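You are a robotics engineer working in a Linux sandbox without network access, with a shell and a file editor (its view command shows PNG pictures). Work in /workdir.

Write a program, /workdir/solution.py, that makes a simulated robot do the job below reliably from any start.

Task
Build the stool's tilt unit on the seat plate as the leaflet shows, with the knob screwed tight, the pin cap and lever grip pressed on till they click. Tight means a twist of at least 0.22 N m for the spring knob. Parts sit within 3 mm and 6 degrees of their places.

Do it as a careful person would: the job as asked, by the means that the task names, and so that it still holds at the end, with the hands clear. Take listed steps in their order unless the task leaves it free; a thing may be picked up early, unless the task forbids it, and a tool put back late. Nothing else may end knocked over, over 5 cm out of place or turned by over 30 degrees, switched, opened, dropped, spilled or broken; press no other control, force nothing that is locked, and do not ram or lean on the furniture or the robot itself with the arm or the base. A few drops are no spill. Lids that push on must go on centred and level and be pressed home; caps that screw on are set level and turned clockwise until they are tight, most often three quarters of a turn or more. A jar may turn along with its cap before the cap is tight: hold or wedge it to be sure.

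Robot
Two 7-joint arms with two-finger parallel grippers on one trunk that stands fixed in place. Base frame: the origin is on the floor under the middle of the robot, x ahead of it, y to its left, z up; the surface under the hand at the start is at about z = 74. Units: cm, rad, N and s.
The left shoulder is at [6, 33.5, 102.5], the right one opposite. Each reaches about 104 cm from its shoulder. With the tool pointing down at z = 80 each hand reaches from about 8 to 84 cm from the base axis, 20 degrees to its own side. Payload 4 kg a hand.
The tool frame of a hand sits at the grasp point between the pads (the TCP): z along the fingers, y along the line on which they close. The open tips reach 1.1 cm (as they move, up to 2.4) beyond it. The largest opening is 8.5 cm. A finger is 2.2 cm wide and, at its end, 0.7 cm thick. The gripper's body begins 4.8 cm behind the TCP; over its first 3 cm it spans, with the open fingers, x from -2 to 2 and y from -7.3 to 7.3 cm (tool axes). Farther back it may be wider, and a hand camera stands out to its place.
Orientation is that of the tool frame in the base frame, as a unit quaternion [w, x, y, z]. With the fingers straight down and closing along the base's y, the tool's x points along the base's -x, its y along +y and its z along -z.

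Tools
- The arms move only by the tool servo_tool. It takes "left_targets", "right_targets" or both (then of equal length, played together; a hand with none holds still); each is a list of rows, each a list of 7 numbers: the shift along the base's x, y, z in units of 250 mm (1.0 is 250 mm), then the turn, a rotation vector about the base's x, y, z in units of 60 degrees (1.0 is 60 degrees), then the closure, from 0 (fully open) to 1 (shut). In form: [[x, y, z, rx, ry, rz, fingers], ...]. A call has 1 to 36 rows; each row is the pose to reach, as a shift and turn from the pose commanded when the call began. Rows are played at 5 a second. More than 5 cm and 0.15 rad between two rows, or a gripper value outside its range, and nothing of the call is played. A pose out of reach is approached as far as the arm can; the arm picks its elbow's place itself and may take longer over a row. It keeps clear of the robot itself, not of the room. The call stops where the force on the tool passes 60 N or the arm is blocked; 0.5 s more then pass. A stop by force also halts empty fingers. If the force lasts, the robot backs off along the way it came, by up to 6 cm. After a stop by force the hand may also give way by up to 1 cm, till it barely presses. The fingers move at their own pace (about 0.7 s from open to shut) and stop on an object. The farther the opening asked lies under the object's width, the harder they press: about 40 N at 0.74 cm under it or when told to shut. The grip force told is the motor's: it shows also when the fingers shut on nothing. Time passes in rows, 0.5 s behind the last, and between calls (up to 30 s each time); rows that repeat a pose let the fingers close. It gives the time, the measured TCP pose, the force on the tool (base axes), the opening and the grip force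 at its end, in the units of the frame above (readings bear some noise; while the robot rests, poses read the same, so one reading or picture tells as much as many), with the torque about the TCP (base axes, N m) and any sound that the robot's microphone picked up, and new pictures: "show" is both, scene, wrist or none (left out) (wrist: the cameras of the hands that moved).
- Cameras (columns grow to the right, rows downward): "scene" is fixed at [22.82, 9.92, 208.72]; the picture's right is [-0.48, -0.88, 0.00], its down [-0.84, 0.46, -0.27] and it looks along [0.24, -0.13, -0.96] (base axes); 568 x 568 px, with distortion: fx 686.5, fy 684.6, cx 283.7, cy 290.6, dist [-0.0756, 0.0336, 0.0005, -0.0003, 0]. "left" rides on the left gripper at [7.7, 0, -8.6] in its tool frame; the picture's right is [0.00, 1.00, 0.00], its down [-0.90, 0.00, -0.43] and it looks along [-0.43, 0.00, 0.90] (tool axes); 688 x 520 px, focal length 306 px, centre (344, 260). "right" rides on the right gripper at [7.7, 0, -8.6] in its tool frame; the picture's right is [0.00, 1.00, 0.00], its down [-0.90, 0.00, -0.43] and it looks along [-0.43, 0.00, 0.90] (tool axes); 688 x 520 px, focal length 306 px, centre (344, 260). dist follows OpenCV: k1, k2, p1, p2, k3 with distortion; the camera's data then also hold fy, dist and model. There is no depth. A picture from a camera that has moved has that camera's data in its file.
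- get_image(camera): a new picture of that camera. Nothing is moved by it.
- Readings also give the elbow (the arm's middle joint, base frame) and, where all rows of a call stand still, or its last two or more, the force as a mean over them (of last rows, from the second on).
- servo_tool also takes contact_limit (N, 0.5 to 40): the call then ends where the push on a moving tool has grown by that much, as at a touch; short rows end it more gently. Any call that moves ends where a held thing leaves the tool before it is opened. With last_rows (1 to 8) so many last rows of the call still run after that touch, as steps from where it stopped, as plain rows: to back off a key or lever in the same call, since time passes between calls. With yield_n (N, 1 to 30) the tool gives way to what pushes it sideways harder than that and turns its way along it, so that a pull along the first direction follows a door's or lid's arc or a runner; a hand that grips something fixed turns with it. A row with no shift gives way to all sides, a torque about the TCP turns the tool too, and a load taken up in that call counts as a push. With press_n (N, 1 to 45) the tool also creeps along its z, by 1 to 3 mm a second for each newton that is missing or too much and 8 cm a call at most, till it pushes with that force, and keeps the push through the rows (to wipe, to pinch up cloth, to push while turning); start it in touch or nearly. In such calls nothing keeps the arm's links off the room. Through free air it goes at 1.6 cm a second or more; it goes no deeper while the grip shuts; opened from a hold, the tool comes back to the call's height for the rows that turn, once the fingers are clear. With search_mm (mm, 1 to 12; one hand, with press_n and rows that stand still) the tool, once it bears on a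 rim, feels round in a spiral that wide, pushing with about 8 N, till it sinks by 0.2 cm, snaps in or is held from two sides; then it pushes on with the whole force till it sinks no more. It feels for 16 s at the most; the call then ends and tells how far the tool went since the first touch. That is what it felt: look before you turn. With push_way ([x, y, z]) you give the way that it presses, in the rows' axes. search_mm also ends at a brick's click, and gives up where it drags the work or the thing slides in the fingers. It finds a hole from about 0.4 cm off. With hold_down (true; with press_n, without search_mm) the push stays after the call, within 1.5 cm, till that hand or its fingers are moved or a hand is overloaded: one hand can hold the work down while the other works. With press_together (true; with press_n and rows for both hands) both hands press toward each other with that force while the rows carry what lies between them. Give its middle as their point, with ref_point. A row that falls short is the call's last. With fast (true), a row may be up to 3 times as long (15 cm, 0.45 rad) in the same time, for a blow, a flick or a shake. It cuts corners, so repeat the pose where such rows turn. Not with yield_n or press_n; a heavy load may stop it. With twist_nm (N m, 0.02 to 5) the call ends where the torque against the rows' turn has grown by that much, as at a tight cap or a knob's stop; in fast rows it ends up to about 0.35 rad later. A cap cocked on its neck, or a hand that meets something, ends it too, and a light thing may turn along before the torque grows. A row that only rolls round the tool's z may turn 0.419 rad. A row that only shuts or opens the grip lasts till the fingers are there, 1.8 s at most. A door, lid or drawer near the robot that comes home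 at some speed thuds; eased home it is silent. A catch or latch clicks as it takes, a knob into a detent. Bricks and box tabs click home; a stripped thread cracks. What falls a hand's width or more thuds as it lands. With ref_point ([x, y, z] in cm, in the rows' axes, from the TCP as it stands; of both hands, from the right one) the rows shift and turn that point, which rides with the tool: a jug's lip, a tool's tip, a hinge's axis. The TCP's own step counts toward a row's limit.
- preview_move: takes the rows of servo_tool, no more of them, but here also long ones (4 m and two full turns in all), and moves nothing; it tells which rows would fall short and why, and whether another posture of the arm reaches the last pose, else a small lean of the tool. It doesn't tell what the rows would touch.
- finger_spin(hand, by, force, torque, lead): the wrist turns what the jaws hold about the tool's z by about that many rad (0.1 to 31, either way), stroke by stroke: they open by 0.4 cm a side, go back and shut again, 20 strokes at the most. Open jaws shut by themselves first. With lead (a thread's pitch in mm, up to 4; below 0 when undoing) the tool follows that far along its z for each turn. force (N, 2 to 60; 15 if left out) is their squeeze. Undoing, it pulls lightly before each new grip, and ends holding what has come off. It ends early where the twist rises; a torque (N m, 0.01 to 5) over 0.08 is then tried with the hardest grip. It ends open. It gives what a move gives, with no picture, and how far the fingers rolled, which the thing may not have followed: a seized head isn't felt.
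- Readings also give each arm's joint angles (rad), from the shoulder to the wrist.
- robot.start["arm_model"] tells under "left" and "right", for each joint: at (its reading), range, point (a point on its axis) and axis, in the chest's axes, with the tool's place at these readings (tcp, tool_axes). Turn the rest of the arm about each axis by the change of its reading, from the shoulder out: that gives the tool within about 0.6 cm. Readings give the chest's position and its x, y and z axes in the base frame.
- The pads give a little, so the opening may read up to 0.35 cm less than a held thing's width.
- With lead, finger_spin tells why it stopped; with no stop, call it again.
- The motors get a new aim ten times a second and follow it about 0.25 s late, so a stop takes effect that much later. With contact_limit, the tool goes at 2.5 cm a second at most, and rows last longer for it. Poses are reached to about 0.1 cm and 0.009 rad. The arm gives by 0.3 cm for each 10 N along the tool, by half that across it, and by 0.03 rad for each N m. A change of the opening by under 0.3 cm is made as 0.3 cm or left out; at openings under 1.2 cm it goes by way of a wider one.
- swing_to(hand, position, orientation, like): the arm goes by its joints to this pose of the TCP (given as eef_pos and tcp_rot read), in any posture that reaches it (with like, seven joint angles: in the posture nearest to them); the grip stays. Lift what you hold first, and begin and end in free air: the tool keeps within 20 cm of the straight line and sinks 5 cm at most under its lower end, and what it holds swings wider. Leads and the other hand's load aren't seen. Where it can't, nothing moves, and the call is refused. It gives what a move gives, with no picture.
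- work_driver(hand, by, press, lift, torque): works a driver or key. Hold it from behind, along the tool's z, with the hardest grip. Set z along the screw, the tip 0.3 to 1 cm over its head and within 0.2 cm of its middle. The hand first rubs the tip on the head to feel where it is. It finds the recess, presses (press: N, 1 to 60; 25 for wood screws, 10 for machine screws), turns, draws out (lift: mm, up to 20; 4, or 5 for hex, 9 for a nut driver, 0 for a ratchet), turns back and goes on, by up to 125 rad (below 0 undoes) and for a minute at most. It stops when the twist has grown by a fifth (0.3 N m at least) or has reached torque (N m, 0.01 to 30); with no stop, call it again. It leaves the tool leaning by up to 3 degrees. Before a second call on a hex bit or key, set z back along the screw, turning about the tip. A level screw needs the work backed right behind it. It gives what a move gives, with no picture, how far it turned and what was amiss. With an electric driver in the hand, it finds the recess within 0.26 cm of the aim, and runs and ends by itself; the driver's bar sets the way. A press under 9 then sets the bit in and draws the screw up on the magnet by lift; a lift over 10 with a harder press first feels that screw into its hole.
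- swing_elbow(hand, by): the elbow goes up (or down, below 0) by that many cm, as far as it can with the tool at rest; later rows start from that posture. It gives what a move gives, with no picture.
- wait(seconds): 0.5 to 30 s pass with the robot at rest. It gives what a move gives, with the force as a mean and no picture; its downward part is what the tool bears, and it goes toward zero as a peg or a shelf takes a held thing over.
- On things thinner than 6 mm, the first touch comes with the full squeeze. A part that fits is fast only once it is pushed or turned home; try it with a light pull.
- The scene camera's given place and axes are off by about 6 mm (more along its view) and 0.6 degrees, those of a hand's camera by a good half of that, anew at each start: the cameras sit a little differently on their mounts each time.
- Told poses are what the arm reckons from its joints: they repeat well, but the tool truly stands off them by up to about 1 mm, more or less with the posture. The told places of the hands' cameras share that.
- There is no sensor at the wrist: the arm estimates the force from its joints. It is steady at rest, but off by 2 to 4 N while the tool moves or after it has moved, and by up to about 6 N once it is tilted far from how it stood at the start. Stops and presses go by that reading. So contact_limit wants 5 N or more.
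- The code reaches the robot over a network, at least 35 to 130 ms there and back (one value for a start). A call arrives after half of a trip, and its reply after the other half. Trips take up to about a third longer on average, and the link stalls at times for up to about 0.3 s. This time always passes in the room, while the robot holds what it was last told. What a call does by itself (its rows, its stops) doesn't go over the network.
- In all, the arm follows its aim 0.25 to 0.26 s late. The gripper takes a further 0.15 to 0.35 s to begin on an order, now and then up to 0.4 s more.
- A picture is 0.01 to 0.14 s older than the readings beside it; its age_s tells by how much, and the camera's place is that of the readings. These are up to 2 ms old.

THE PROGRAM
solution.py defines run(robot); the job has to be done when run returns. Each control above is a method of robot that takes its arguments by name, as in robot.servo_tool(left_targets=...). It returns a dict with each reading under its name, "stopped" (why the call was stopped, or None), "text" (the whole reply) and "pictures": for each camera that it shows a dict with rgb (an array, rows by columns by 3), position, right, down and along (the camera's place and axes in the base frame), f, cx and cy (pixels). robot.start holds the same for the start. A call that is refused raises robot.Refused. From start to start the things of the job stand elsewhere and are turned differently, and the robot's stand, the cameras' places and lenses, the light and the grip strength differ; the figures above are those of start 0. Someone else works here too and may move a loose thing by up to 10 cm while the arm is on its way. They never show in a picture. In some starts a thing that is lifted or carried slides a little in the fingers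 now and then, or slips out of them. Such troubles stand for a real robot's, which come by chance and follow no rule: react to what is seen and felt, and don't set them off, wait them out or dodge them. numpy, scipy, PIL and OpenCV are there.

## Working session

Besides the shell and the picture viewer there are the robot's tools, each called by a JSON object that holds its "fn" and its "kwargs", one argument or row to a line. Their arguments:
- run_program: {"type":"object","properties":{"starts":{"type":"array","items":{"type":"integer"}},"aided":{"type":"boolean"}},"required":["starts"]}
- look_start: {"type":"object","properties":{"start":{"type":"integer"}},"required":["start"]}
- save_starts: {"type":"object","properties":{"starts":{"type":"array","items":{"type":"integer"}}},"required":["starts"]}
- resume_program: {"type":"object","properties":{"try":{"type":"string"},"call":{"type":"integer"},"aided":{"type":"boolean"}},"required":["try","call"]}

Start 0 reads:
t: 0.0
left_eef_pos: [52.78, 13.33, 99.29]
left_tcp_rot: [0.001, -0.001, 1.0, 0.0]
left_wrist_force: [0.0, 0.0, 0.0]
left_moment: [0.0, 0.0, 0.0]
left_gripper_width: 8.5
left_grasp_force: 0.0
left_joint angles: [0.028, 0.597, -0.651, 1.332, 0.36, 1.33, 2.461]
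left_elbow: [29.3, 33.01, 137.49]
right_eef_pos: [47.73, -25.94, 106.89]
right_tcp_rot: [0.001, -0.001, 1.0, 0.0]
right_wrist_force: [0.0, 0.0, 0.0]
right_moment: [0.0, 0.0, 0.0]
right_gripper_width: 8.5
right_grasp_force: 0.0
right_joint angles: [-0.588, 0.546, -1.271, 1.438, 0.52, 1.531, 2.485]
right_elbow: [23.2, -45.6, 138.79]
chest position: [-0.01, -0.01, 102.48]
chest axes: [[1.0, 0.0, 0.0], [0.0, 1.0, 0.0], [0.0, 0.0, 1.0]]
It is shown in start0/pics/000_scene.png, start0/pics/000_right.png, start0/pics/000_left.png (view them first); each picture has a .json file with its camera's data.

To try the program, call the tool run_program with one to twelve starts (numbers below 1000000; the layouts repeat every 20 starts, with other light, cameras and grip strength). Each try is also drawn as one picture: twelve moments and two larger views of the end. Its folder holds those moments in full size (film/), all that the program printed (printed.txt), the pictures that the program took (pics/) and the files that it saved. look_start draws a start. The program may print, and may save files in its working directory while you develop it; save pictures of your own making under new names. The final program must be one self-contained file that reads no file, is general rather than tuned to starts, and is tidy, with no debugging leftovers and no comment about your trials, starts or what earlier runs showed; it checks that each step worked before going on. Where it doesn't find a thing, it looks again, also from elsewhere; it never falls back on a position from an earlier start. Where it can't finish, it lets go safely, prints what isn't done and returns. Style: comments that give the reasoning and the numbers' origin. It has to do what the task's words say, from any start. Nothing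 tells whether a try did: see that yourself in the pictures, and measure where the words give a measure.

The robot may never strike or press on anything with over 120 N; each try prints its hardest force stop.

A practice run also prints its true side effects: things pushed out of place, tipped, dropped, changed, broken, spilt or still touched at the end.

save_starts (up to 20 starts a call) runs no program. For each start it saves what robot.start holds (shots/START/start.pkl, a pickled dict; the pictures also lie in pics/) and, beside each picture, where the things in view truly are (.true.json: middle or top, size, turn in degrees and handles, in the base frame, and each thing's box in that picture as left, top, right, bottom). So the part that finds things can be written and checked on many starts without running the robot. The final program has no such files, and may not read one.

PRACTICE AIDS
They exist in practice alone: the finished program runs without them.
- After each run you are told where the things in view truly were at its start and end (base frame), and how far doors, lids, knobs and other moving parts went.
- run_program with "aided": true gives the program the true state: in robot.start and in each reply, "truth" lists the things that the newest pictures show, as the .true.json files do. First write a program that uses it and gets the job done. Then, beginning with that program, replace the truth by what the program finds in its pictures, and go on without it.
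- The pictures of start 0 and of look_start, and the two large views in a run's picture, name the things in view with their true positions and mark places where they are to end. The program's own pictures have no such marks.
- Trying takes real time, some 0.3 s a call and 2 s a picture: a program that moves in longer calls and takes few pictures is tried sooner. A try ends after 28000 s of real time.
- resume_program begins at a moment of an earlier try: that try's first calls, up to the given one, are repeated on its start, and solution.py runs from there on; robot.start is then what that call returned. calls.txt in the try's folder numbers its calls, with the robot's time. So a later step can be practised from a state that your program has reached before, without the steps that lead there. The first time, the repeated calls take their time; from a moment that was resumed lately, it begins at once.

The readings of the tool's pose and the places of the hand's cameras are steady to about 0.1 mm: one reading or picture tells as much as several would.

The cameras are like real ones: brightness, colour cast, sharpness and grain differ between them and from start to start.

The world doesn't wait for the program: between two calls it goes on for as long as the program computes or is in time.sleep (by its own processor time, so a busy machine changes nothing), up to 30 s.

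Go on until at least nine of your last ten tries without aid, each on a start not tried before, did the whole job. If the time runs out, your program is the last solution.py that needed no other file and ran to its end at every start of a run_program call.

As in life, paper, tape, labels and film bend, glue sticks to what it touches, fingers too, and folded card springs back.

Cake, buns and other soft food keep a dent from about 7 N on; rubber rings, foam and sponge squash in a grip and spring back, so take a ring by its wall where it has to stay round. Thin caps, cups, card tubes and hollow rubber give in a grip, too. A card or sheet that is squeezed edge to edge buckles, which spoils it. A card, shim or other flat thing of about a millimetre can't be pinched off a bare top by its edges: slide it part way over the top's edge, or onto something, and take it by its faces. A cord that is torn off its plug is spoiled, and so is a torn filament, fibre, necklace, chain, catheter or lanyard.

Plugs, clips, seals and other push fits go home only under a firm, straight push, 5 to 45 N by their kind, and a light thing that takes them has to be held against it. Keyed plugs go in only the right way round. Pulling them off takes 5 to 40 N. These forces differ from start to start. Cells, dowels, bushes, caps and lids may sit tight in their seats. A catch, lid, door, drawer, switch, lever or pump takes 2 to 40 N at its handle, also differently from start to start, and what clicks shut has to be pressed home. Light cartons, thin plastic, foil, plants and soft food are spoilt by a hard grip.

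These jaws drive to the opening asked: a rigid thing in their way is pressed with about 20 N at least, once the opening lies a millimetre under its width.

```bash
cd /workdir; ls -laR . | head -50; cat start0/pics/*.json; nproc; free -g; python3 -c "import cv2, scipy, numpy; print(cv2.__version__, scipy.__version__, numpy.__version__)"
```

```text
.:
total 16
drwxr-xr-x  4 agent agent 4096 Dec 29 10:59 .
drwxr-xr-x 22 root  root  4096 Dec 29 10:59 ..
drwxr-xr-x  2 agent agent 4096 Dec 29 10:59 pics
drwxr-xr-x  3 agent agent 4096 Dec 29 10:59 start0

./pics:
total 8
drwxr-xr-x 2 agent agent 4096 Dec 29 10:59 .
drwxr-xr-x 4 agent agent 4096 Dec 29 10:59 ..

./start0:
total 12
drwxr-xr-x 3 agent agent 4096 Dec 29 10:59 .
drwxr-xr-x 4 agent agent 4096 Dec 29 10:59 ..
drwxr-xr-x 2 agent agent 4096 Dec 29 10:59 pics

./start0/pics:
total 1560
drwxr-xr-x 2 agent agent   4096 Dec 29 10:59 .
drwxr-xr-x 3 agent agent   4096 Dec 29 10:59 ..
-rw-r--r-- 1 agent agent    191 Jan  1  1970 000_left.json
-rw-r--r-- 1 agent agent 515086 Jan  1  1970 000_left.png
-rw-r--r-- 1 agent agent    192 Jan  1  1970 000_right.json
-rw-r--r-- 1 agent agent 530047 Jan  1  1970 000_right.png
-rw-r--r-- 1 agent agent    275 Jan  1  1970 000_scene.json
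-rw-r--r-- 1 agent agent 525665 Jan  1  1970 000_scene.png
{"position": [45.14, 13.3, 107.81], "right": [-0.001, 1.0, 0.0005], "down": [0.9017, 0.0007, 0.4324], "along": [0.4324, 0.0009, -0.9017], "f": 305.8, "cx": 344.0, "cy": 260.0, "age_s": 0.043}{"position": [40.11, -26.03, 115.46], "right": [-0.0026, 1.0, 0.0004], "down": [0.9014, 0.0021, 0.433], "along": [0.433, 0.0015, -0.9014], "f": 305.8, "cx": 344.0, "cy": 260.0, "age_s": 0.044}{"position": [22.82, 9.92, 208.72], "right": [-0.4817, -0.8763, 0.0], "down": [-0.8429, 0.4633, -0.2737], "along": [0.2398, -0.1318, -0.9618], "f": 686.5, "cx": 283.7, "cy": 290.6, "fy": 684.6, "dist": [-0.0756, 0.0336, 0.0005, -0.0003, 0], "model": "radial", "age_s": 0.092}2
               total        used        free      shared  buff/cache   available
Mem:               3           0           3           0           0           3
Swap:              0           0           0
4.12.0 1.16.1 2.3.5
```

View /workdir/start0/pics/000_scene.png

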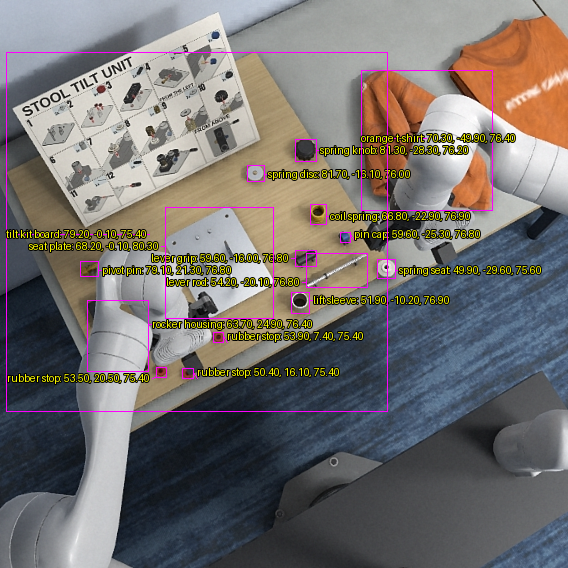

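View /workdir/start0/pics/000_right.png

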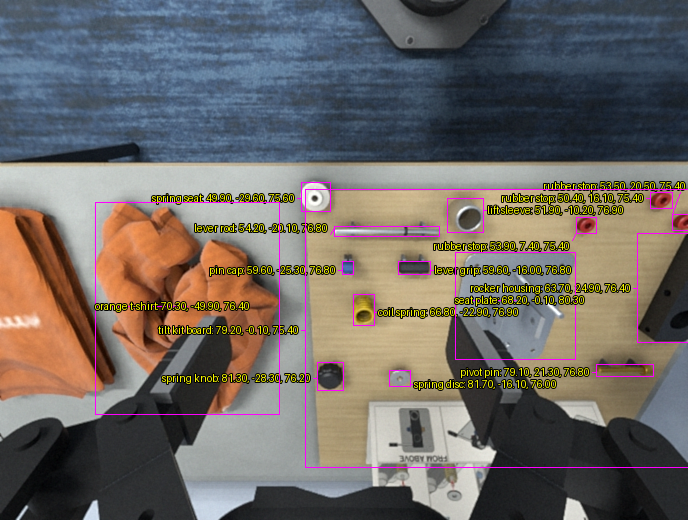

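View /workdir/start0/pics/000_left.png

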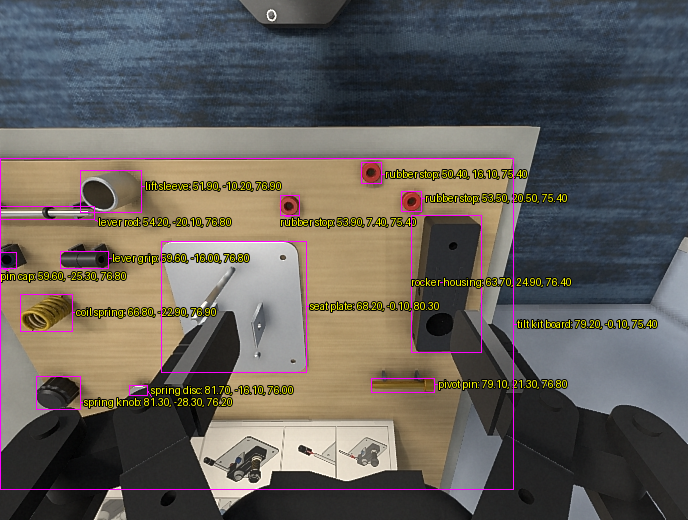

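{"fn": "save_starts", "kwargs": {
  "starts": [0,1,2,3,4,5,6,7,8,9,10,11,12,13,14,15,16,17,18,19]
}}

```text
shots/0: start.pkl, pics/000_scene.true.json, pics/000_right.true.json, pics/000_left.true.json
shots/1: start.pkl, pics/000_scene.true.json, pics/000_right.true.json, pics/000_left.true.json
shots/2: start.pkl, pics/000_scene.true.json, pics/000_right.true.json, pics/000_left.true.json
shots/3: start.pkl, pics/000_scene.true.json, pics/000_right.true.json, pics/000_left.true.json
shots/4: start.pkl, pics/000_scene.true.json, pics/000_right.true.json, pics/000_left.true.json
shots/5: start.pkl, pics/000_scene.true.json, pics/000_right.true.json, pics/000_left.true.json
shots/6: start.pkl, pics/000_scene.true.json, pics/000_right.true.json, pics/000_left.true.json
shots/7: start.pkl, pics/000_scene.true.json, pics/000_right.true.json, pics/000_left.true.json
shots/8: start.pkl, pics/000_scene.true.json, pics/000_right.true.json, pics/000_left.true.json
shots/9: start.pkl, pics/000_scene.true.json, pics/000_right.true.json, pics/000_left.true.json
shots/10: start.pkl, pics/000_scene.true.json, pics/000_right.true.json, pics/000_left.true.json
shots/11: start.pkl, pics/000_scene.true.json, pics/000_right.true.json, pics/000_left.true.json
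shots/12: start.pkl, pics/000_scene.true.json, pics/000_right.true.json, pics/000_left.true.json
shots/13: start.pkl, pics/000_scene.true.json, pics/000_right.true.json, pics/000_left.true.json
shots/14: start.pkl, pics/000_scene.true.json, pics/000_right.true.json, pics/000_left.true.json
shots/15: start.pkl, pics/000_scene.true.json, pics/000_right.true.json, pics/000_left.true.json
shots/16: start.pkl, pics/000_scene.true.json, pics/000_right.true.json, pics/000_left.true.json
shots/17: start.pkl, pics/000_scene.true.json, pics/000_right.true.json, pics/000_left.true.json
shots/18: start.pkl, pics/000_scene.true.json, pics/000_right.true.json, pics/000_left.true.json
shots/19: start.pkl, pics/000_scene.true.json, pics/000_right.true.json, pics/000_left.true.json
```

{"fn": "look_start", "kwargs": {
  "start": 1
}}

```text
t: 0.0
left_eef_pos: [50.55, 20.06, 100.5]
left_tcp_rot: [0.001, 0.0, 1.0, 0.0]
left_wrist_force: [0.0, 0.0, 0.0]
left_moment: [0.0, 0.0, 0.0]
left_gripper_width: 8.52
left_grasp_force: 0.1
left_joint angles: [-0.225, 0.529, -0.82, 1.464, 0.391, 1.318, 2.517]
left_elbow: [26.11, 38.4, 139.0]
right_eef_pos: [53.71, -32.3, 100.66]
right_tcp_rot: [0.0, 0.001, 1.0, 0.0]
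right_wrist_force: [0.0, 0.0, 0.0]
right_moment: [0.0, 0.0, 0.0]
right_gripper_width: 8.52
right_grasp_force: 0.0
right_joint angles: [-0.648, 0.796, -1.351, 1.405, 0.773, 1.532, 2.491]
right_elbow: [29.01, -51.69, 132.4]
chest position: [0.01, -0.0, 102.47]
chest axes: [[1.0, 0.0, 0.0], [0.0, 1.0, 0.0], [0.0, 0.0, 1.0]]
pictures: runs/002_start1/pics/000_scene.png, runs/002_start1/pics/000_right.png, runs/002_start1/pics/000_left.png
```

```bash
cd /workdir; python3 -c "
import pickle, json
s=pickle.load(open('shots/0/start.pkl','rb'))
for k,v in s.items():
    if k=='pictures':
        for c,p in v.items(): print(c,{a:(b if a!='rgb' else b.shape) for a,b in p.items()})
    else: print(k, v)
"; cat shots/0/pics/000_scene.true.json; ls shots/0/pics
```

```text
stopped None
text t: 0.0
left_eef_pos: [52.78, 13.33, 99.29]
left_tcp_rot: [0.001, -0.001, 1.0, 0.0]
left_wrist_force: [0.0, 0.0, 0.0]
left_moment: [0.0, 0.0, 0.0]
left_gripper_width: 8.5
left_grasp_force: 0.0
left_joint angles: [0.028, 0.597, -0.651, 1.332, 0.36, 1.33, 2.461]
left_elbow: [29.3, 33.01, 137.49]
right_eef_pos: [47.73, -25.94, 106.89]
right_tcp_rot: [0.001, -0.001, 1.0, 0.0]
right_wrist_force: [0.0, 0.0, 0.0]
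right_moment: [0.0, 0.0, 0.0]
right_gripper_width: 8.5
right_grasp_force: 0.0
right_joint angles: [-0.588, 0.546, -1.271, 1.438, 0.52, 1.531, 2.485]
right_elbow: [23.2, -45.6, 138.79]
chest position: [-0.01, -0.01, 102.48]
chest axes: [[1.0, 0.0, 0.0], [0.0, 1.0, 0.0], [0.0, 0.0, 1.0]]
t 0.0
left_eef_pos [52.78, 13.33, 99.29]
left_tcp_rot [0.001, -0.001, 1.0, 0.0]
left_wrist_force [0.0, 0.0, 0.0]
left_moment [0.0, 0.0, 0.0]
left_gripper_width 8.5
left_grasp_force 0.0
left_joint angles [0.028, 0.597, -0.651, 1.332, 0.36, 1.33, 2.461]
left_elbow [29.3, 33.01, 137.49]
right_eef_pos [47.73, -25.94, 106.89]
right_tcp_rot [0.001, -0.001, 1.0, 0.0]
right_wrist_force [0.0, 0.0, 0.0]
right_moment [0.0, 0.0, 0.0]
right_gripper_width 8.5
right_grasp_force 0.0
right_joint angles [-0.588, 0.546, -1.271, 1.438, 0.52, 1.531, 2.485]
right_elbow [23.2, -45.6, 138.79]
chest position [-0.01, -0.01, 102.48]
chest axes [[1.0, 0.0, 0.0], [0.0, 1.0, 0.0], [0.0, 0.0, 1.0]]
scene {'position': array([ 22.82,   9.92, 208.72]), 'right': array([-0.4817, -0.8763,  0.    ]), 'down': array([-0.8429,  0.4633, -0.2737]), 'along': array([ 0.2398, -0.1318, -0.9618]), 'f': 686.5, 'cx': 283.7, 'cy': 290.6, 'fy': 684.6, 'dist': array([-0.0756,  0.0336,  0.0005, -0.0003,  0.    ]), 'model': 'radial', 'age_s': 0.092, 'rgb': (568, 568, 3)}
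right {'position': array([ 40.11, -26.03, 115.46]), 'right': array([-2.6e-03,  1.0e+00,  4.0e-04]), 'down': array([0.9014, 0.0021, 0.433 ]), 'along': array([ 0.433 ,  0.0015, -0.9014]), 'f': 305.8, 'cx': 344.0, 'cy': 260.0, 'age_s': 0.044, 'rgb': (520, 688, 3)}
left {'position': array([ 45.14,  13.3 , 107.81]), 'right': array([-1.e-03,  1.e+00,  5.e-04]), 'down': array([9.017e-01, 7.000e-04, 4.324e-01]), 'along': array([ 4.324e-01,  9.000e-04, -9.017e-01]), 'f': 305.8, 'cx': 344.0, 'cy': 260.0, 'age_s': 0.043, 'rgb': (520, 688, 3)}
arm_model {'left': {'at': [0.02845, 0.59708, -0.65066, 1.33099, 0.35971, 1.32994, 2.46091], 'range': [[-3.05433, 3.05433], [-2.19911, 2.19911], [-3.05433, 3.05433], [0.03491, 2.53073], [-3.05433, 3.05433], [-2.04204, 2.04204], [-3.05433, 3.05433]], 'point': [[6.0, 33.0, -12.84], [6.02, 33.54, 0.0], [17.86, 33.84, 17.4], [29.35, 33.0, 35.01], [44.77, 19.79, 30.27], [52.76, 13.31, 27.74], [52.77, 13.31, 11.0]], 'axis': [[0.0, 0.0, -1.0], [0.0285, 0.9996, 0.0], [0.5621, -0.016, 0.8269], [0.5234, 0.781, -0.3406], [0.7556, -0.6102, -0.2381], [0.6285, 0.7778, 0.0013], [0.0012, 0.0007, -1.0]], 'slides': [False, False, False, False, False, False, False], 'tcp': [52.78, 13.32, -3.21], 'tool_axes': [[-1.0, -0.001, -0.0012], [-0.001, 1.0, 0.0007], [0.0012, 0.0007, -1.0]]}, 'right': {'at': [-0.58818, 0.54559, -1.27147, 1.43885, 0.51993, 1.52996, 2.48535], 'range': [[-3.05433, 3.05433], [-2.19911, 2.19911], [-3.05433, 3.05433], [0.03491, 2.53073], [-3.05433, 3.05433], [-2.04204, 2.04204], [-3.05433, 3.05433]], 'point': [[6.0, -33.0, -12.84], [5.7, -33.45, 0.0], [14.43, -40.04, 17.98], [23.19, -45.65, 36.28], [39.33, -32.46, 35.78], [47.69, -25.97, 35.36], [47.71, -25.94, 18.62]], 'axis': [[0.0, 0.0, 1.0], [0.5548, 0.832, 0.0], [-0.4318, 0.2879, -0.8548], [-0.5159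, 0.6985, 0.4959], [-0.7903, -0.6115, 0.0392], [-0.612, 0.7909, -0.0006], [-0.0016, -0.0005, 1.0]], 'slides': [False, False, False, False, False, False, False], 'tcp': [47.73, -25.94, 4.41], 'tool_axes': [[-1.0, -0.0023, -0.0016], [-0.0023, 1.0, 0.0005], [0.0016, 0.0005, -1.0]]}}
{"time_s": 0.0, "things": [{"name": "rubber stop", "centre": [53.5, 20.5, 75.4], "size": [2.0, 2.0, 1.0], "yaw": 138.0, "tilt": 0, "foot_top_z": [74.9, 75.9], "box": [156, 367, 166, 377]}, {"name": "rubber stop", "centre": [50.4, 16.1, 75.4], "size": [2.0, 2.0, 1.0], "yaw": -109.0, "tilt": 0, "foot_top_z": [74.9, 75.9], "box": [182, 368, 193, 378]}, {"name": "rubber stop", "centre": [53.9, 7.4, 75.4], "size": [2.0, 2.0, 1.0], "yaw": 81.0, "tilt": 0, "foot_top_z": [74.9, 75.9], "box": [213, 332, 223, 342]}, {"name": "rocker housing", "centre": [63.7, 24.9, 76.4], "size": [5.2, 17.0, 3.0], "yaw": -90.0, "tilt": 0, "foot_top_z": [74.9, 77.9], "box": [87, 300, 148, 371]}, {"name": "pivot pin", "centre": [79.1, 21.3, 76.8], "size": [1.8, 1.8, 8.6], "yaw": 0.0, "tilt": 90, "foot_top_z": [75.8, 77.8], "box": [80, 261, 98, 276]}, {"name": "lift sleeve", "centre": [51.9, -10.2, 76.9], "size": [3.4, 3.4, 4.0], "yaw": -55.0, "tilt": 0, "foot_top_z": [74.9, 78.9], "box": [291, 292, 309, 313]}, {"name": "spring seat", "centre": [49.9, -29.6, 75.6], "size": [3.8, 3.8, 1.4], "yaw": -66.0, "tilt": 0, "foot_top_z": [74.9, 76.3], "box": [377, 259, 395, 278]}, {"name": "coil spring", "centre": [66.8, -22.9, 76.9], "size": [3.1, 3.1, 4.0], "yaw": 150.0, "tilt": 0, "foot_top_z": [74.9, 78.9], "box": [310, 204, 326, 224]}, {"name": "spring disc", "centre": [81.7, -16.1, 76.0], "size": [3.6, 3.6, 0.3], "yaw": -90.0, "tilt": 0, "foot_top_z": [75.9, 76.2], "box": [247, 165, 264, 181]}, {"name": "lever rod", "centre": [54.2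, -20.1, 76.8], "size": [1.3, 1.3, 14.0], "yaw": -180.0, "tilt": 90, "foot_top_z": [76.0, 77.6], "box": [306, 253, 367, 287]}, {"name": "pin cap", "centre": [59.6, -25.3, 76.8], "size": [1.8, 1.8, 1.6], "yaw": 0.0, "tilt": 90, "foot_top_z": [75.8, 77.8], "box": [340, 232, 350, 242]}, {"name": "spring knob", "centre": [81.3, -28.3, 76.2], "size": [4.6, 4.6, 2.6], "yaw": -4.0, "tilt": 0, "foot_top_z": [74.9, 77.5], "box": [295, 139, 316, 161]}, {"name": "lever grip", "centre": [59.6, -16.0, 76.8], "size": [1.8, 1.8, 4.2], "yaw": 0.0, "tilt": 90, "foot_top_z": [75.8, 77.8], "box": [295, 250, 316, 266]}, {"name": "seat plate", "centre": [68.2, -0.1, 80.3], "size": [16.0, 20.0, 10.8], "yaw": -90.0, "tilt": 0, "foot_top_z": [74.9, 85.7], "box": [165, 207, 273, 318]}, {"name": "tilt kit board", "centre": [79.2, -0.1, 75.4], "size": [62.0, 60.0, 2.7], "yaw": -90.0, "tilt": 0, "foot_top_z": [74.0, 76.7], "box": [6, 52, 387, 411]}, {"name": "orange t-shirt", "centre": [70.3, -49.9, 76.4], "corners": [[50.8, -56.2, 74.6], [78.4, -60.3, 76.1], [90.6, -49.9, 75.7], [64.8, -35.4, 77.1]], "top_z": 81.6, "own_corners": [[51.5, -50.3, 74.2], [67.8, -47.2, 74.1], [60.3, -41.3, 74.1], [69.7, -61.8, 76.5]], "lies_open": 0.21, "neck": [69.7, -45.8, 78.8], "box": [361, 70, 492, 210]}]}000_left.json
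000_left.png
000_left.true.json
000_right.json
000_right.png
000_right.true.json
000_scene.json
000_scene.png
000_scene.true.json
```

View /workdir/runs/002_start1/pics/000_scene.png

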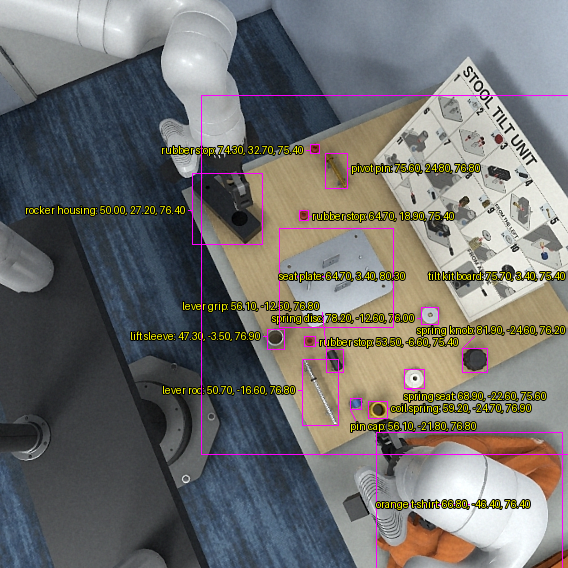

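```bash
cd /workdir; cat > tab.py <<'E'
import pickle, json, glob, numpy as np
for s in range(20):
    T={}
    for c in ['scene','left','right']:
        for t in json.load(open(f'shots/{s}/pics/000_{c}.true.json'))['things']:
            T[(t['name'],tuple(t['centre']))]=t
    st=pickle.load(open(f'shots/{s}/start.pkl','rb'))
    pl=[t for t in T.values() if t['name']=='seat plate'][0]
    print('==',s,'plate',pl['centre'],pl['yaw'],pl['size'],'L',st['left_eef_pos'],'R',st['right_eef_pos'],'cam',st['pictures']['scene']['position'], st['pictures']['left']['f'])
    o=np.array(pl['centre'])
    print('; '.join(f"{t['name'].replace('spring ','s.')} {np.round(np.array(t['centre'])[:2]-o[:2],1).tolist()} {t.get('yaw')}" for t in sorted(T.values(),key=lambda t:t['name']) if t['name']!='seat plate'))
E
python3 tab.py
```

```text
== 0 plate [68.2, -0.1, 80.3] -90.0 [16.0, 20.0, 10.8] L [52.78, 13.33, 99.29] R [47.73, -25.94, 106.89] cam [ 22.82   9.92 208.72] 305.8
coil spring [-1.4, -22.8] 150.0; lever grip [-8.6, -15.9] 0.0; lever rod [-14.0, -20.0] -180.0; lift sleeve [-16.3, -10.1] -55.0; orange t-shirt [2.1, -49.8] None; pin cap [-8.6, -25.2] 0.0; pivot pin [10.9, 21.4] 0.0; rocker housing [-4.5, 25.0] -90.0; rubber stop [-14.7, 20.6] 138.0; rubber stop [-17.8, 16.2] -109.0; rubber stop [-14.3, 7.5] 81.0; s.disc [13.5, -16.0] -90.0; s.knob [13.1, -28.2] -4.0; s.seat [-18.3, -29.5] -66.0; tilt kit board [11.0, 0.0] -90.0
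== 1 plate [64.7, 3.4, 80.3] -90.0 [16.0, 20.0, 10.8] L [50.55, 20.06, 100.5] R [53.71, -32.3, 100.66] cam [ 41.22 -20.28 175.88] 305.8
coil spring [-5.5, -28.1] -138.0; lever grip [-8.6, -15.9] 0.0; lever rod [-14.0, -20.0] -180.0; lift sleeve [-17.4, -6.9] -139.0; orange t-shirt [2.1, -49.8] None; pin cap [-8.6, -25.2] 0.0; pivot pin [10.9, 21.4] 0.0; rocker housing [-14.7, 23.8] -162.0; rubber stop [-11.2, -10.0] 130.0; rubber stop [9.6, 29.3] -54.0; rubber stop [0.0, 15.5] -90.0; s.disc [13.5, -16.0] -90.0; s.knob [17.2, -28.0] 150.0; s.seat [4.2, -26.0] 41.0; tilt kit board [11.0, 0.0] -90.0
== 2 plate [68.2, -0.1, 80.3] -90.0 [16.0, 20.0, 10.8] L [51.16, 18.29, 99.63] R [49.88, -21.68, 104.79] cam [ 31.81  19.33 206.29] 305.8
coil spring [7.7, -28.6] 55.0; lever grip [-8.6, -15.9] 0.0; lever rod [-14.0, -20.0] -180.0; lift sleeve [-1.5, -13.5] -90.0; orange t-shirt [2.1, -49.8] None; pin cap [-8.6, -25.2] 0.0; pivot pin [10.9, 21.4] 0.0; rocker housing [-5.7, 30.5] 93.0; rubber stop [-17.4, -5.0] -104.0; rubber stop [-18.1, 20.7] 124.0; rubber stop [-11.2, 19.9] -138.0; s.disc [13.5, -16.0] -90.0; s.knob [6.3, -22.0] -126.0; s.seat [-1.5, -20.5] -90.0; tilt kit board [11.0, 0.0] -90.0
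== 3 plate [64.7, -3.7, 80.3] -90.0 [16.0, 20.0, 10.8] L [44.8, 10.5, 106.72] R [48.05, -32.59, 101.39] cam [ 43.22  -3.37 177.66] 305.8
coil spring [-15.9, -8.3] 6.0; lever grip [-8.6, -15.9] 0.0; lever rod [-14.0, -20.0] -180.0; lift sleeve [-1.5, -13.5] -90.0; orange t-shirt [2.1, -49.7] None; pin cap [-8.6, -25.2] 0.0; pivot pin [10.9, 21.4] 0.0; rocker housing [-4.5, 25.0] -90.0; rubber stop [-20.2, 16.2] 66.0; rubber stop [-17.5, 4.9] -62.0; rubber stop [-20.1, 8.6] -84.0; s.disc [13.5, -16.0] -90.0; s.knob [18.1, -25.8] 26.0; s.seat [3.2, -20.5] 137.0
== 4 plate [64.7, -3.7, 80.3] -90.0 [16.0, 20.0, 10.8] L [51.85, 16.27, 102.94] R [56.22, -34.98, 99.25] cam [ 26.78  -7.43 172.18] 305.8
coil spring [18.9, -34.3] -170.0; lever grip [-8.6, -15.9] 0.0; lever rod [-14.0, -20.0] -180.0; lift sleeve [16.0, -23.2] -116.0; orange t-shirt [2.1, -49.7] None; pin cap [-8.6, -25.2] 0.0; pivot pin [10.9, 21.4] 0.0; rocker housing [-4.5, 25.0] -90.0; rubber stop [-21.5, -3.6] -43.0; rubber stop [-15.2, 19.7] -38.0; rubber stop [12.8, 32.1] -5.0; s.disc [13.5, -16.0] -90.0; s.knob [10.5, -28.5] -36.0; s.seat [5.6, -21.6] 53.0; tilt kit board [11.0, 0.0] -90.0
== 5 plate [64.7, 3.4, 80.3] -90.0 [16.0, 20.0, 10.8] L [51.1, 18.52, 99.24] R [52.26, -14.91, 98.73] cam [ 24.49  10.27 211.78] 305.8
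coil spring [8.8, -30.3] 2.0; lever grip [-8.6, -15.9] 0.0; lever rod [-14.0, -20.0] -180.0; lift sleeve [-14.8, -8.7] 126.0; orange t-shirt [2.1, -49.8] None; pin cap [-8.6, -25.2] 0.0; pivot pin [10.9, 21.4] 0.0; rocker housing [-4.5, 25.0] -90.0; rubber stop [-17.9, 22.9] -144.0; rubber stop [5.9, 15.8] -79.0; rubber stop [-15.9, 8.3] 152.0; s.disc [13.5, -16.0] -90.0; s.knob [19.1, -25.5] -49.0; s.seat [4.7, -23.6] 159.0; tilt kit board [11.0, 0.0] -90.0
== 6 plate [68.2, -7.2, 80.3] -90.0 [16.0, 20.0, 10.8] L [51.97, 15.72, 102.32] R [51.99, -35.03, 101.78] cam [ 34.39  -3.36 173.95] 305.8
coil spring [5.6, -22.7] 67.0; lever grip [-8.6, -15.9] 0.0; lever rod [-14.0, -20.0] -180.0; lift sleeve [-1.5, -13.5] -90.0; orange t-shirt [2.1, -49.8] None; pin cap [-8.6, -25.2] 0.0; pivot pin [10.9, 21.4] 0.0; rocker housing [-6.9, 28.3] 107.0; rubber stop [-14.3, 19.8] -134.0; rubber stop [-18.0, 5.8] 133.0; rubber stop [-13.1, 10.2] -157.0; s.disc [13.5, -16.0] -90.0; s.knob [15.7, -24.8] 86.0; s.seat [-1.5, -20.5] -90.0
== 7 plate [68.2, -0.1, 80.3] -90.0 [16.0, 20.0, 10.8] L [52.73, 13.26, 103.06] R [49.95, -28.72, 101.5] cam [ 45.87 -16.09 175.17] 305.8
coil spring [-18.5, -10.3] 124.0; lever grip [-8.6, -15.9] 0.0; lever rod [-14.0, -20.0] -180.0; lift sleeve [-18.2, 5.4] 167.0; orange t-shirt [2.1, -49.8] None; pin cap [-8.6, -25.2] 0.0; pivot pin [10.9, 21.4] 0.0; rocker housing [-4.5, 25.0] -90.0; rubber stop [-17.4, 13.5] -4.0; rubber stop [-6.0, 15.5] -90.0; rubber stop [0.0, 15.5] -90.0; s.disc [13.5, -16.0] -90.0; s.knob [16.4, -25.9] -76.0; s.seat [-5.9, -31.9] -55.0; tilt kit board [11.0, 0.0] -90.0
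== 8 plate [68.2, 6.9, 80.3] -90.0 [16.0, 20.0, 10.8] L [49.89, 21.66, 105.82] R [52.12, -25.81, 103.32] cam [ 30.79  35.83 207.32] 305.8
coil spring [-1.9, -24.4] -139.0; lever grip [-8.6, -15.9] 0.0; lever rod [-14.0, -20.0] -180.0; lift sleeve [-1.5, -13.5] -90.0; orange t-shirt [2.1, -49.7] None; pin cap [-8.6, -25.2] 0.0; pivot pin [10.9, 21.4] 0.0; rocker housing [-2.2, 23.9] -33.0; rubber stop [-16.4, -6.1] 16.0; rubber stop [-15.9, 19.9] -55.0; rubber stop [9.2, 30.7] 106.0; s.disc [13.5, -16.0] -90.0; s.knob [20.9, -29.0] 179.0; s.seat [-10.7, -31.4] -27.0
== 9 plate [64.7, -3.7, 80.3] -90.0 [16.0, 20.0, 10.8] L [43.13, 15.92, 108.27] R [50.17, -33.58, 101.26] cam [ 36.68   2.45 175.35] 305.8
coil spring [-11.4, -34.4] 176.0; lever grip [-8.6, -15.9] 0.0; lever rod [-14.0, -20.0] -180.0; lift sleeve [14.4, -27.8] -166.0; orange t-shirt [2.1, -49.7] None; pin cap [-8.6, -25.2] 0.0; pivot pin [10.9, 21.4] 0.0; rocker housing [-6.8, 25.3] -137.0; rubber stop [4.7, 18.7] 77.0; rubber stop [15.0, 29.1] -164.0; rubber stop [-15.1, 19.2] -145.0; s.disc [13.5, -16.0] -90.0; s.knob [7.1, -24.3] -15.0; s.seat [-1.5, -20.5] -90.0
== 10 plate [64.7, -3.7, 80.3] -90.0 [16.0, 20.0, 10.8] L [43.68, 14.33, 109.32] R [41.48, -19.78, 108.4] cam [ 42.86  -1.09 177.59] 305.8
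coil spring [4.1, -23.7] -95.0; lever grip [-8.6, -15.9] 0.0; lever rod [-14.0, -20.0] -180.0; lift sleeve [-10.5, -30.5] 155.0; pin cap [-8.6, -25.2] 0.0; pivot pin [10.9, 21.4] 0.0; rocker housing [-8.7, 25.6] -107.0; rubber stop [-17.1, 19.2] -141.0; rubber stop [-15.0, 6.6] 34.0; rubber stop [19.1, 27.4] 121.0; s.disc [13.5, -16.0] -90.0; s.knob [16.2, -24.7] -128.0; s.seat [-15.5, -7.6] 117.0
== 11 plate [68.2, -0.1, 80.3] -90.0 [16.0, 20.0, 10.8] L [43.79, 14.01, 104.9] R [49.57, -22.24, 100.53] cam [ 48.45  27.97 171.84] 305.8
coil spring [-1.5, -27.5] -90.0; lever grip [-8.6, -15.9] 0.0; lever rod [-14.0, -20.0] -180.0; lift sleeve [-1.5, -13.5] -90.0; orange t-shirt [2.1, -49.8] None; pin cap [-8.6, -25.2] 0.0; pivot pin [10.9, 21.4] 0.0; rocker housing [-4.5, 25.0] -90.0; rubber stop [-17.1, -7.8] 83.0; rubber stop [-16.9, 10.6] 89.0; rubber stop [19.3, 25.7] -27.0; s.disc [13.5, -16.0] -90.0; s.knob [11.4, -31.8] -77.0; s.seat [4.0, -20.1] 25.0
== 12 plate [64.7, 3.4, 80.3] -90.0 [16.0, 20.0, 10.8] L [51.37, 17.63, 98.95] R [45.87, -29.27, 105.99] cam [ 37.41 -18.04 172.39] 305.8
coil spring [7.5, -19.9] 78.0; lever grip [-8.6, -15.9] 0.0; lever rod [-14.0, -20.0] -180.0; lift sleeve [-1.5, -13.5] -90.0; orange t-shirt [2.1, -49.8] None; pin cap [-8.6, -25.2] 0.0; pivot pin [10.9, 21.4] 0.0; rocker housing [-13.7, 17.3] -52.0; rubber stop [-17.3, -8.0] -41.0; rubber stop [-10.1, 29.6] 129.0; rubber stop [8.4, 28.8] -5.0; s.disc [13.5, -16.0] -90.0; s.knob [11.0, -28.9] 64.0; s.seat [-1.5, -20.5] -90.0; tilt kit board [11.0, 0.0] -90.0
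== 13 plate [64.7, 3.4, 80.3] -90.0 [16.0, 20.0, 10.8] L [50.47, 20.29, 105.7] R [51.6, -17.09, 102.58] cam [ 32.18   6.4  175.06] 305.8
coil spring [-1.5, -27.5] -90.0; lever grip [-8.6, -15.9] 0.0; lever rod [-14.0, -20.0] -180.0; lift sleeve [-18.2, 10.2] 86.0; orange t-shirt [2.1, -49.8] None; pin cap [-8.6, -25.2] 0.0; pivot pin [10.9, 21.4] 0.0; rocker housing [-8.2, 27.6] 114.0; rubber stop [-18.5, 18.7] -140.0; rubber stop [-13.6, -9.1] -19.0; rubber stop [-19.8, 3.0] 77.0; s.disc [13.5, -16.0] -90.0; s.knob [14.6, -26.7] -179.0; s.seat [3.5, -23.9] -127.0; tilt kit board [11.0, 0.0] -90.0
== 14 plate [68.2, -0.1, 80.3] -90.0 [16.0, 20.0, 10.8] L [51.59, 17.16, 101.3] R [47.84, -25.91, 103.63] cam [ 35.2   -4.34 176.39] 305.8
coil spring [-18.3, -4.4] 50.0; lever grip [-8.6, -15.9] 0.0; lever rod [-14.0, -20.0] -180.0; lift sleeve [-6.5, -30.9] 84.0; orange t-shirt [2.1, -49.8] None; pin cap [-8.6, -25.2] 0.0; pivot pin [10.9, 21.4] 0.0; rocker housing [-4.5, 25.0] -90.0; rubber stop [-15.2, 20.3] 71.0; rubber stop [-18.2, 7.5] 70.0; rubber stop [6.2, 16.4] -31.0; s.disc [13.5, -16.0] -90.0; s.knob [18.9, -28.9] -69.0; s.seat [0.7, -24.8] 134.0; tilt kit board [11.0, 0.0] -90.0
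== 15 plate [68.2, 6.9, 80.3] -90.0 [16.0, 20.0, 10.8] L [47.02, 27.4, 107.53] R [50.55, -19.99, 103.88] cam [ 36.16   4.28 174.9 ] 305.8
coil spring [12.5, -26.1] -115.0; lever grip [-8.6, -15.9] 0.0; lever rod [-14.0, -20.0] -180.0; lift sleeve [-16.7, -9.4] 147.0; orange t-shirt [2.1, -49.7] None; pin cap [-8.6, -25.2] 0.0; pivot pin [10.9, 21.4] 0.0; rocker housing [-4.5, 25.0] -90.0; rubber stop [-17.6, 10.2] -136.0; rubber stop [3.8, 31.7] -137.0; rubber stop [-18.2, 23.3] -11.0; s.disc [13.5, -16.0] -90.0; s.knob [21.2, -29.9] 128.0; s.seat [-3.4, -27.8] -14.0
== 16 plate [64.7, -3.7, 80.3] -90.0 [16.0, 20.0, 10.8] L [45.11, 8.8, 108.72] R [47.93, -25.71, 105.71] cam [ 14.47   1.09 211.8 ] 305.8
coil spring [5.6, -18.4] 133.0; lever grip [-8.6, -15.9] 0.0; lever rod [-14.0, -20.0] -180.0; lift sleeve [4.5, -24.4] -138.0; orange t-shirt [2.1, -49.7] None; pin cap [-8.6, -25.2] 0.0; pivot pin [10.9, 21.4] 0.0; rocker housing [-13.3, 26.2] 62.0; rubber stop [-17.3, 4.5] 174.0; rubber stop [17.1, 32.1] 119.0; rubber stop [-13.9, -9.5] -114.0; s.disc [13.5, -16.0] -90.0; s.knob [18.7, -31.7] 28.0; s.seat [-17.6, -30.1] 137.0
== 17 plate [64.7, 10.5, 80.3] -90.0 [16.0, 20.0, 10.8] L [53.84, 34.54, 101.92] R [52.78, -12.84, 101.06] cam [ 34.85  14.31 174.97] 305.8
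coil spring [-1.5, -27.5] -90.0; lever grip [-8.6, -15.9] 0.0; lever rod [-14.0, -20.0] -180.0; lift sleeve [5.1, -21.9] -146.0; orange t-shirt [2.1, -49.8] None; pin cap [-8.6, -25.2] 0.0; pivot pin [10.9, 21.4] 0.0; rocker housing [-4.5, 25.0] -90.0; rubber stop [-11.7, 11.6] 118.0; rubber stop [-17.8, 18.7] -4.0; rubber stop [9.3, 13.5] 144.0; s.disc [13.5, -16.0] -90.0; s.knob [19.4, -30.2] -69.0; s.seat [-18.0, -5.6] -156.0; tilt kit board [11.0, 0.0] -90.0
== 18 plate [68.2, -0.1, 80.3] -90.0 [16.0, 20.0, 10.8] L [51.63, 16.88, 102.76] R [47.58, -26.28, 108.84] cam [ 31.55  20.94 205.84] 305.8
coil spring [-10.9, -30.6] -175.0; lever grip [-8.6, -15.9] 0.0; lever rod [-14.0, -20.0] -180.0; lift sleeve [0.5, -24.6] 158.0; pin cap [-8.6, -25.2] 0.0; pivot pin [10.9, 21.4] 0.0; rocker housing [-4.5, 25.0] -90.0; rubber stop [-16.4, 7.8] -50.0; rubber stop [-20.1, 16.6] 13.0; rubber stop [-17.8, 22.9] -53.0; s.disc [13.5, -16.0] -90.0; s.knob [17.9, -29.7] 75.0; s.seat [4.3, -19.3] -103.0; tilt kit board [11.0, 0.0] -90.0
== 19 plate [64.7, -10.7, 80.3] -90.0 [16.0, 20.0, 10.8] L [54.32, -0.51, 105.92] R [45.43, -38.1, 107.92] cam [ 28.94  89.37 150.38] 305.8
coil spring [19.9, -30.0] 157.0; lever grip [-8.6, -15.9] 0.0; lever rod [-14.0, -20.0] -180.0; lift sleeve [-1.5, -13.5] -90.0; orange t-shirt [2.1, -49.8] None; pin cap [-8.6, -25.2] 0.0; pivot pin [10.9, 21.4] 0.0; rocker housing [-12.4, 22.7] -46.0; rubber stop [-18.2, -7.8] 144.0; rubber stop [-3.7, 18.1] -145.0; rubber stop [1.3, 29.9] -128.0; s.disc [13.5, -16.0] -90.0; s.knob [10.1, -23.4] -156.0; s.seat [-1.7, -25.6] -55.0; tilt kit board [11.0, 0.0] -90.0
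```

```bash
cd /workdir; cat > t1.py <<'E'
import pickle, numpy as np, cv2
s=pickle.load(open('shots/0/start.pkl','rb'))
p=s['pictures']['scene']
def ray(p,u,v):
    K=np.array([[p['f'],0,p['cx']],[0,p.get('fy',p['f']),p['cy']],[0,0,1]])
    x,y=cv2.undistortPoints(np.array([[[u,v]]],float),K,np.array(p.get('dist',[0]*5),float))[0,0]
    return p['along']+x*p['right']+y*p['down']
for u,v in [(54,228),(259,139)]:
    d=ray(p,u,v); print(p['position']+d*(74.9-p['position'][2])/d[2])
for u,v in [(12,102),(219,13)]:
  for z in (90,95,100):
    d=ray(p,u,v); print(p['position']+d*(z-p['position'][2])/d[2])
ims=[cv2.resize(pickle.load(open(f'shots/{i}/start.pkl','rb'))['pictures']['scene']['rgb'],(400,400),interpolation=cv2.INTER_AREA) for i in range(20)]
cv2.imwrite('pics/all_scene.png',np.vstack([np.hstack(ims[r*5:r*5+5]) for r in range(4)])[...,::-1])
E
python3 t1.py
```

```text
[91.42916835 27.23334032 74.9       ]
[ 88.85916526 -20.25788558  74.9       ]
[112.64805662  22.11060194  90.        ]
[108.86486691  21.59718373  95.        ]
[105.08167719  21.08376552 100.        ]
[111.16293794 -23.4198828   90.        ]
[107.44229534 -22.01574353  95.        ]
[103.72165273 -20.61160426 100.        ]
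```

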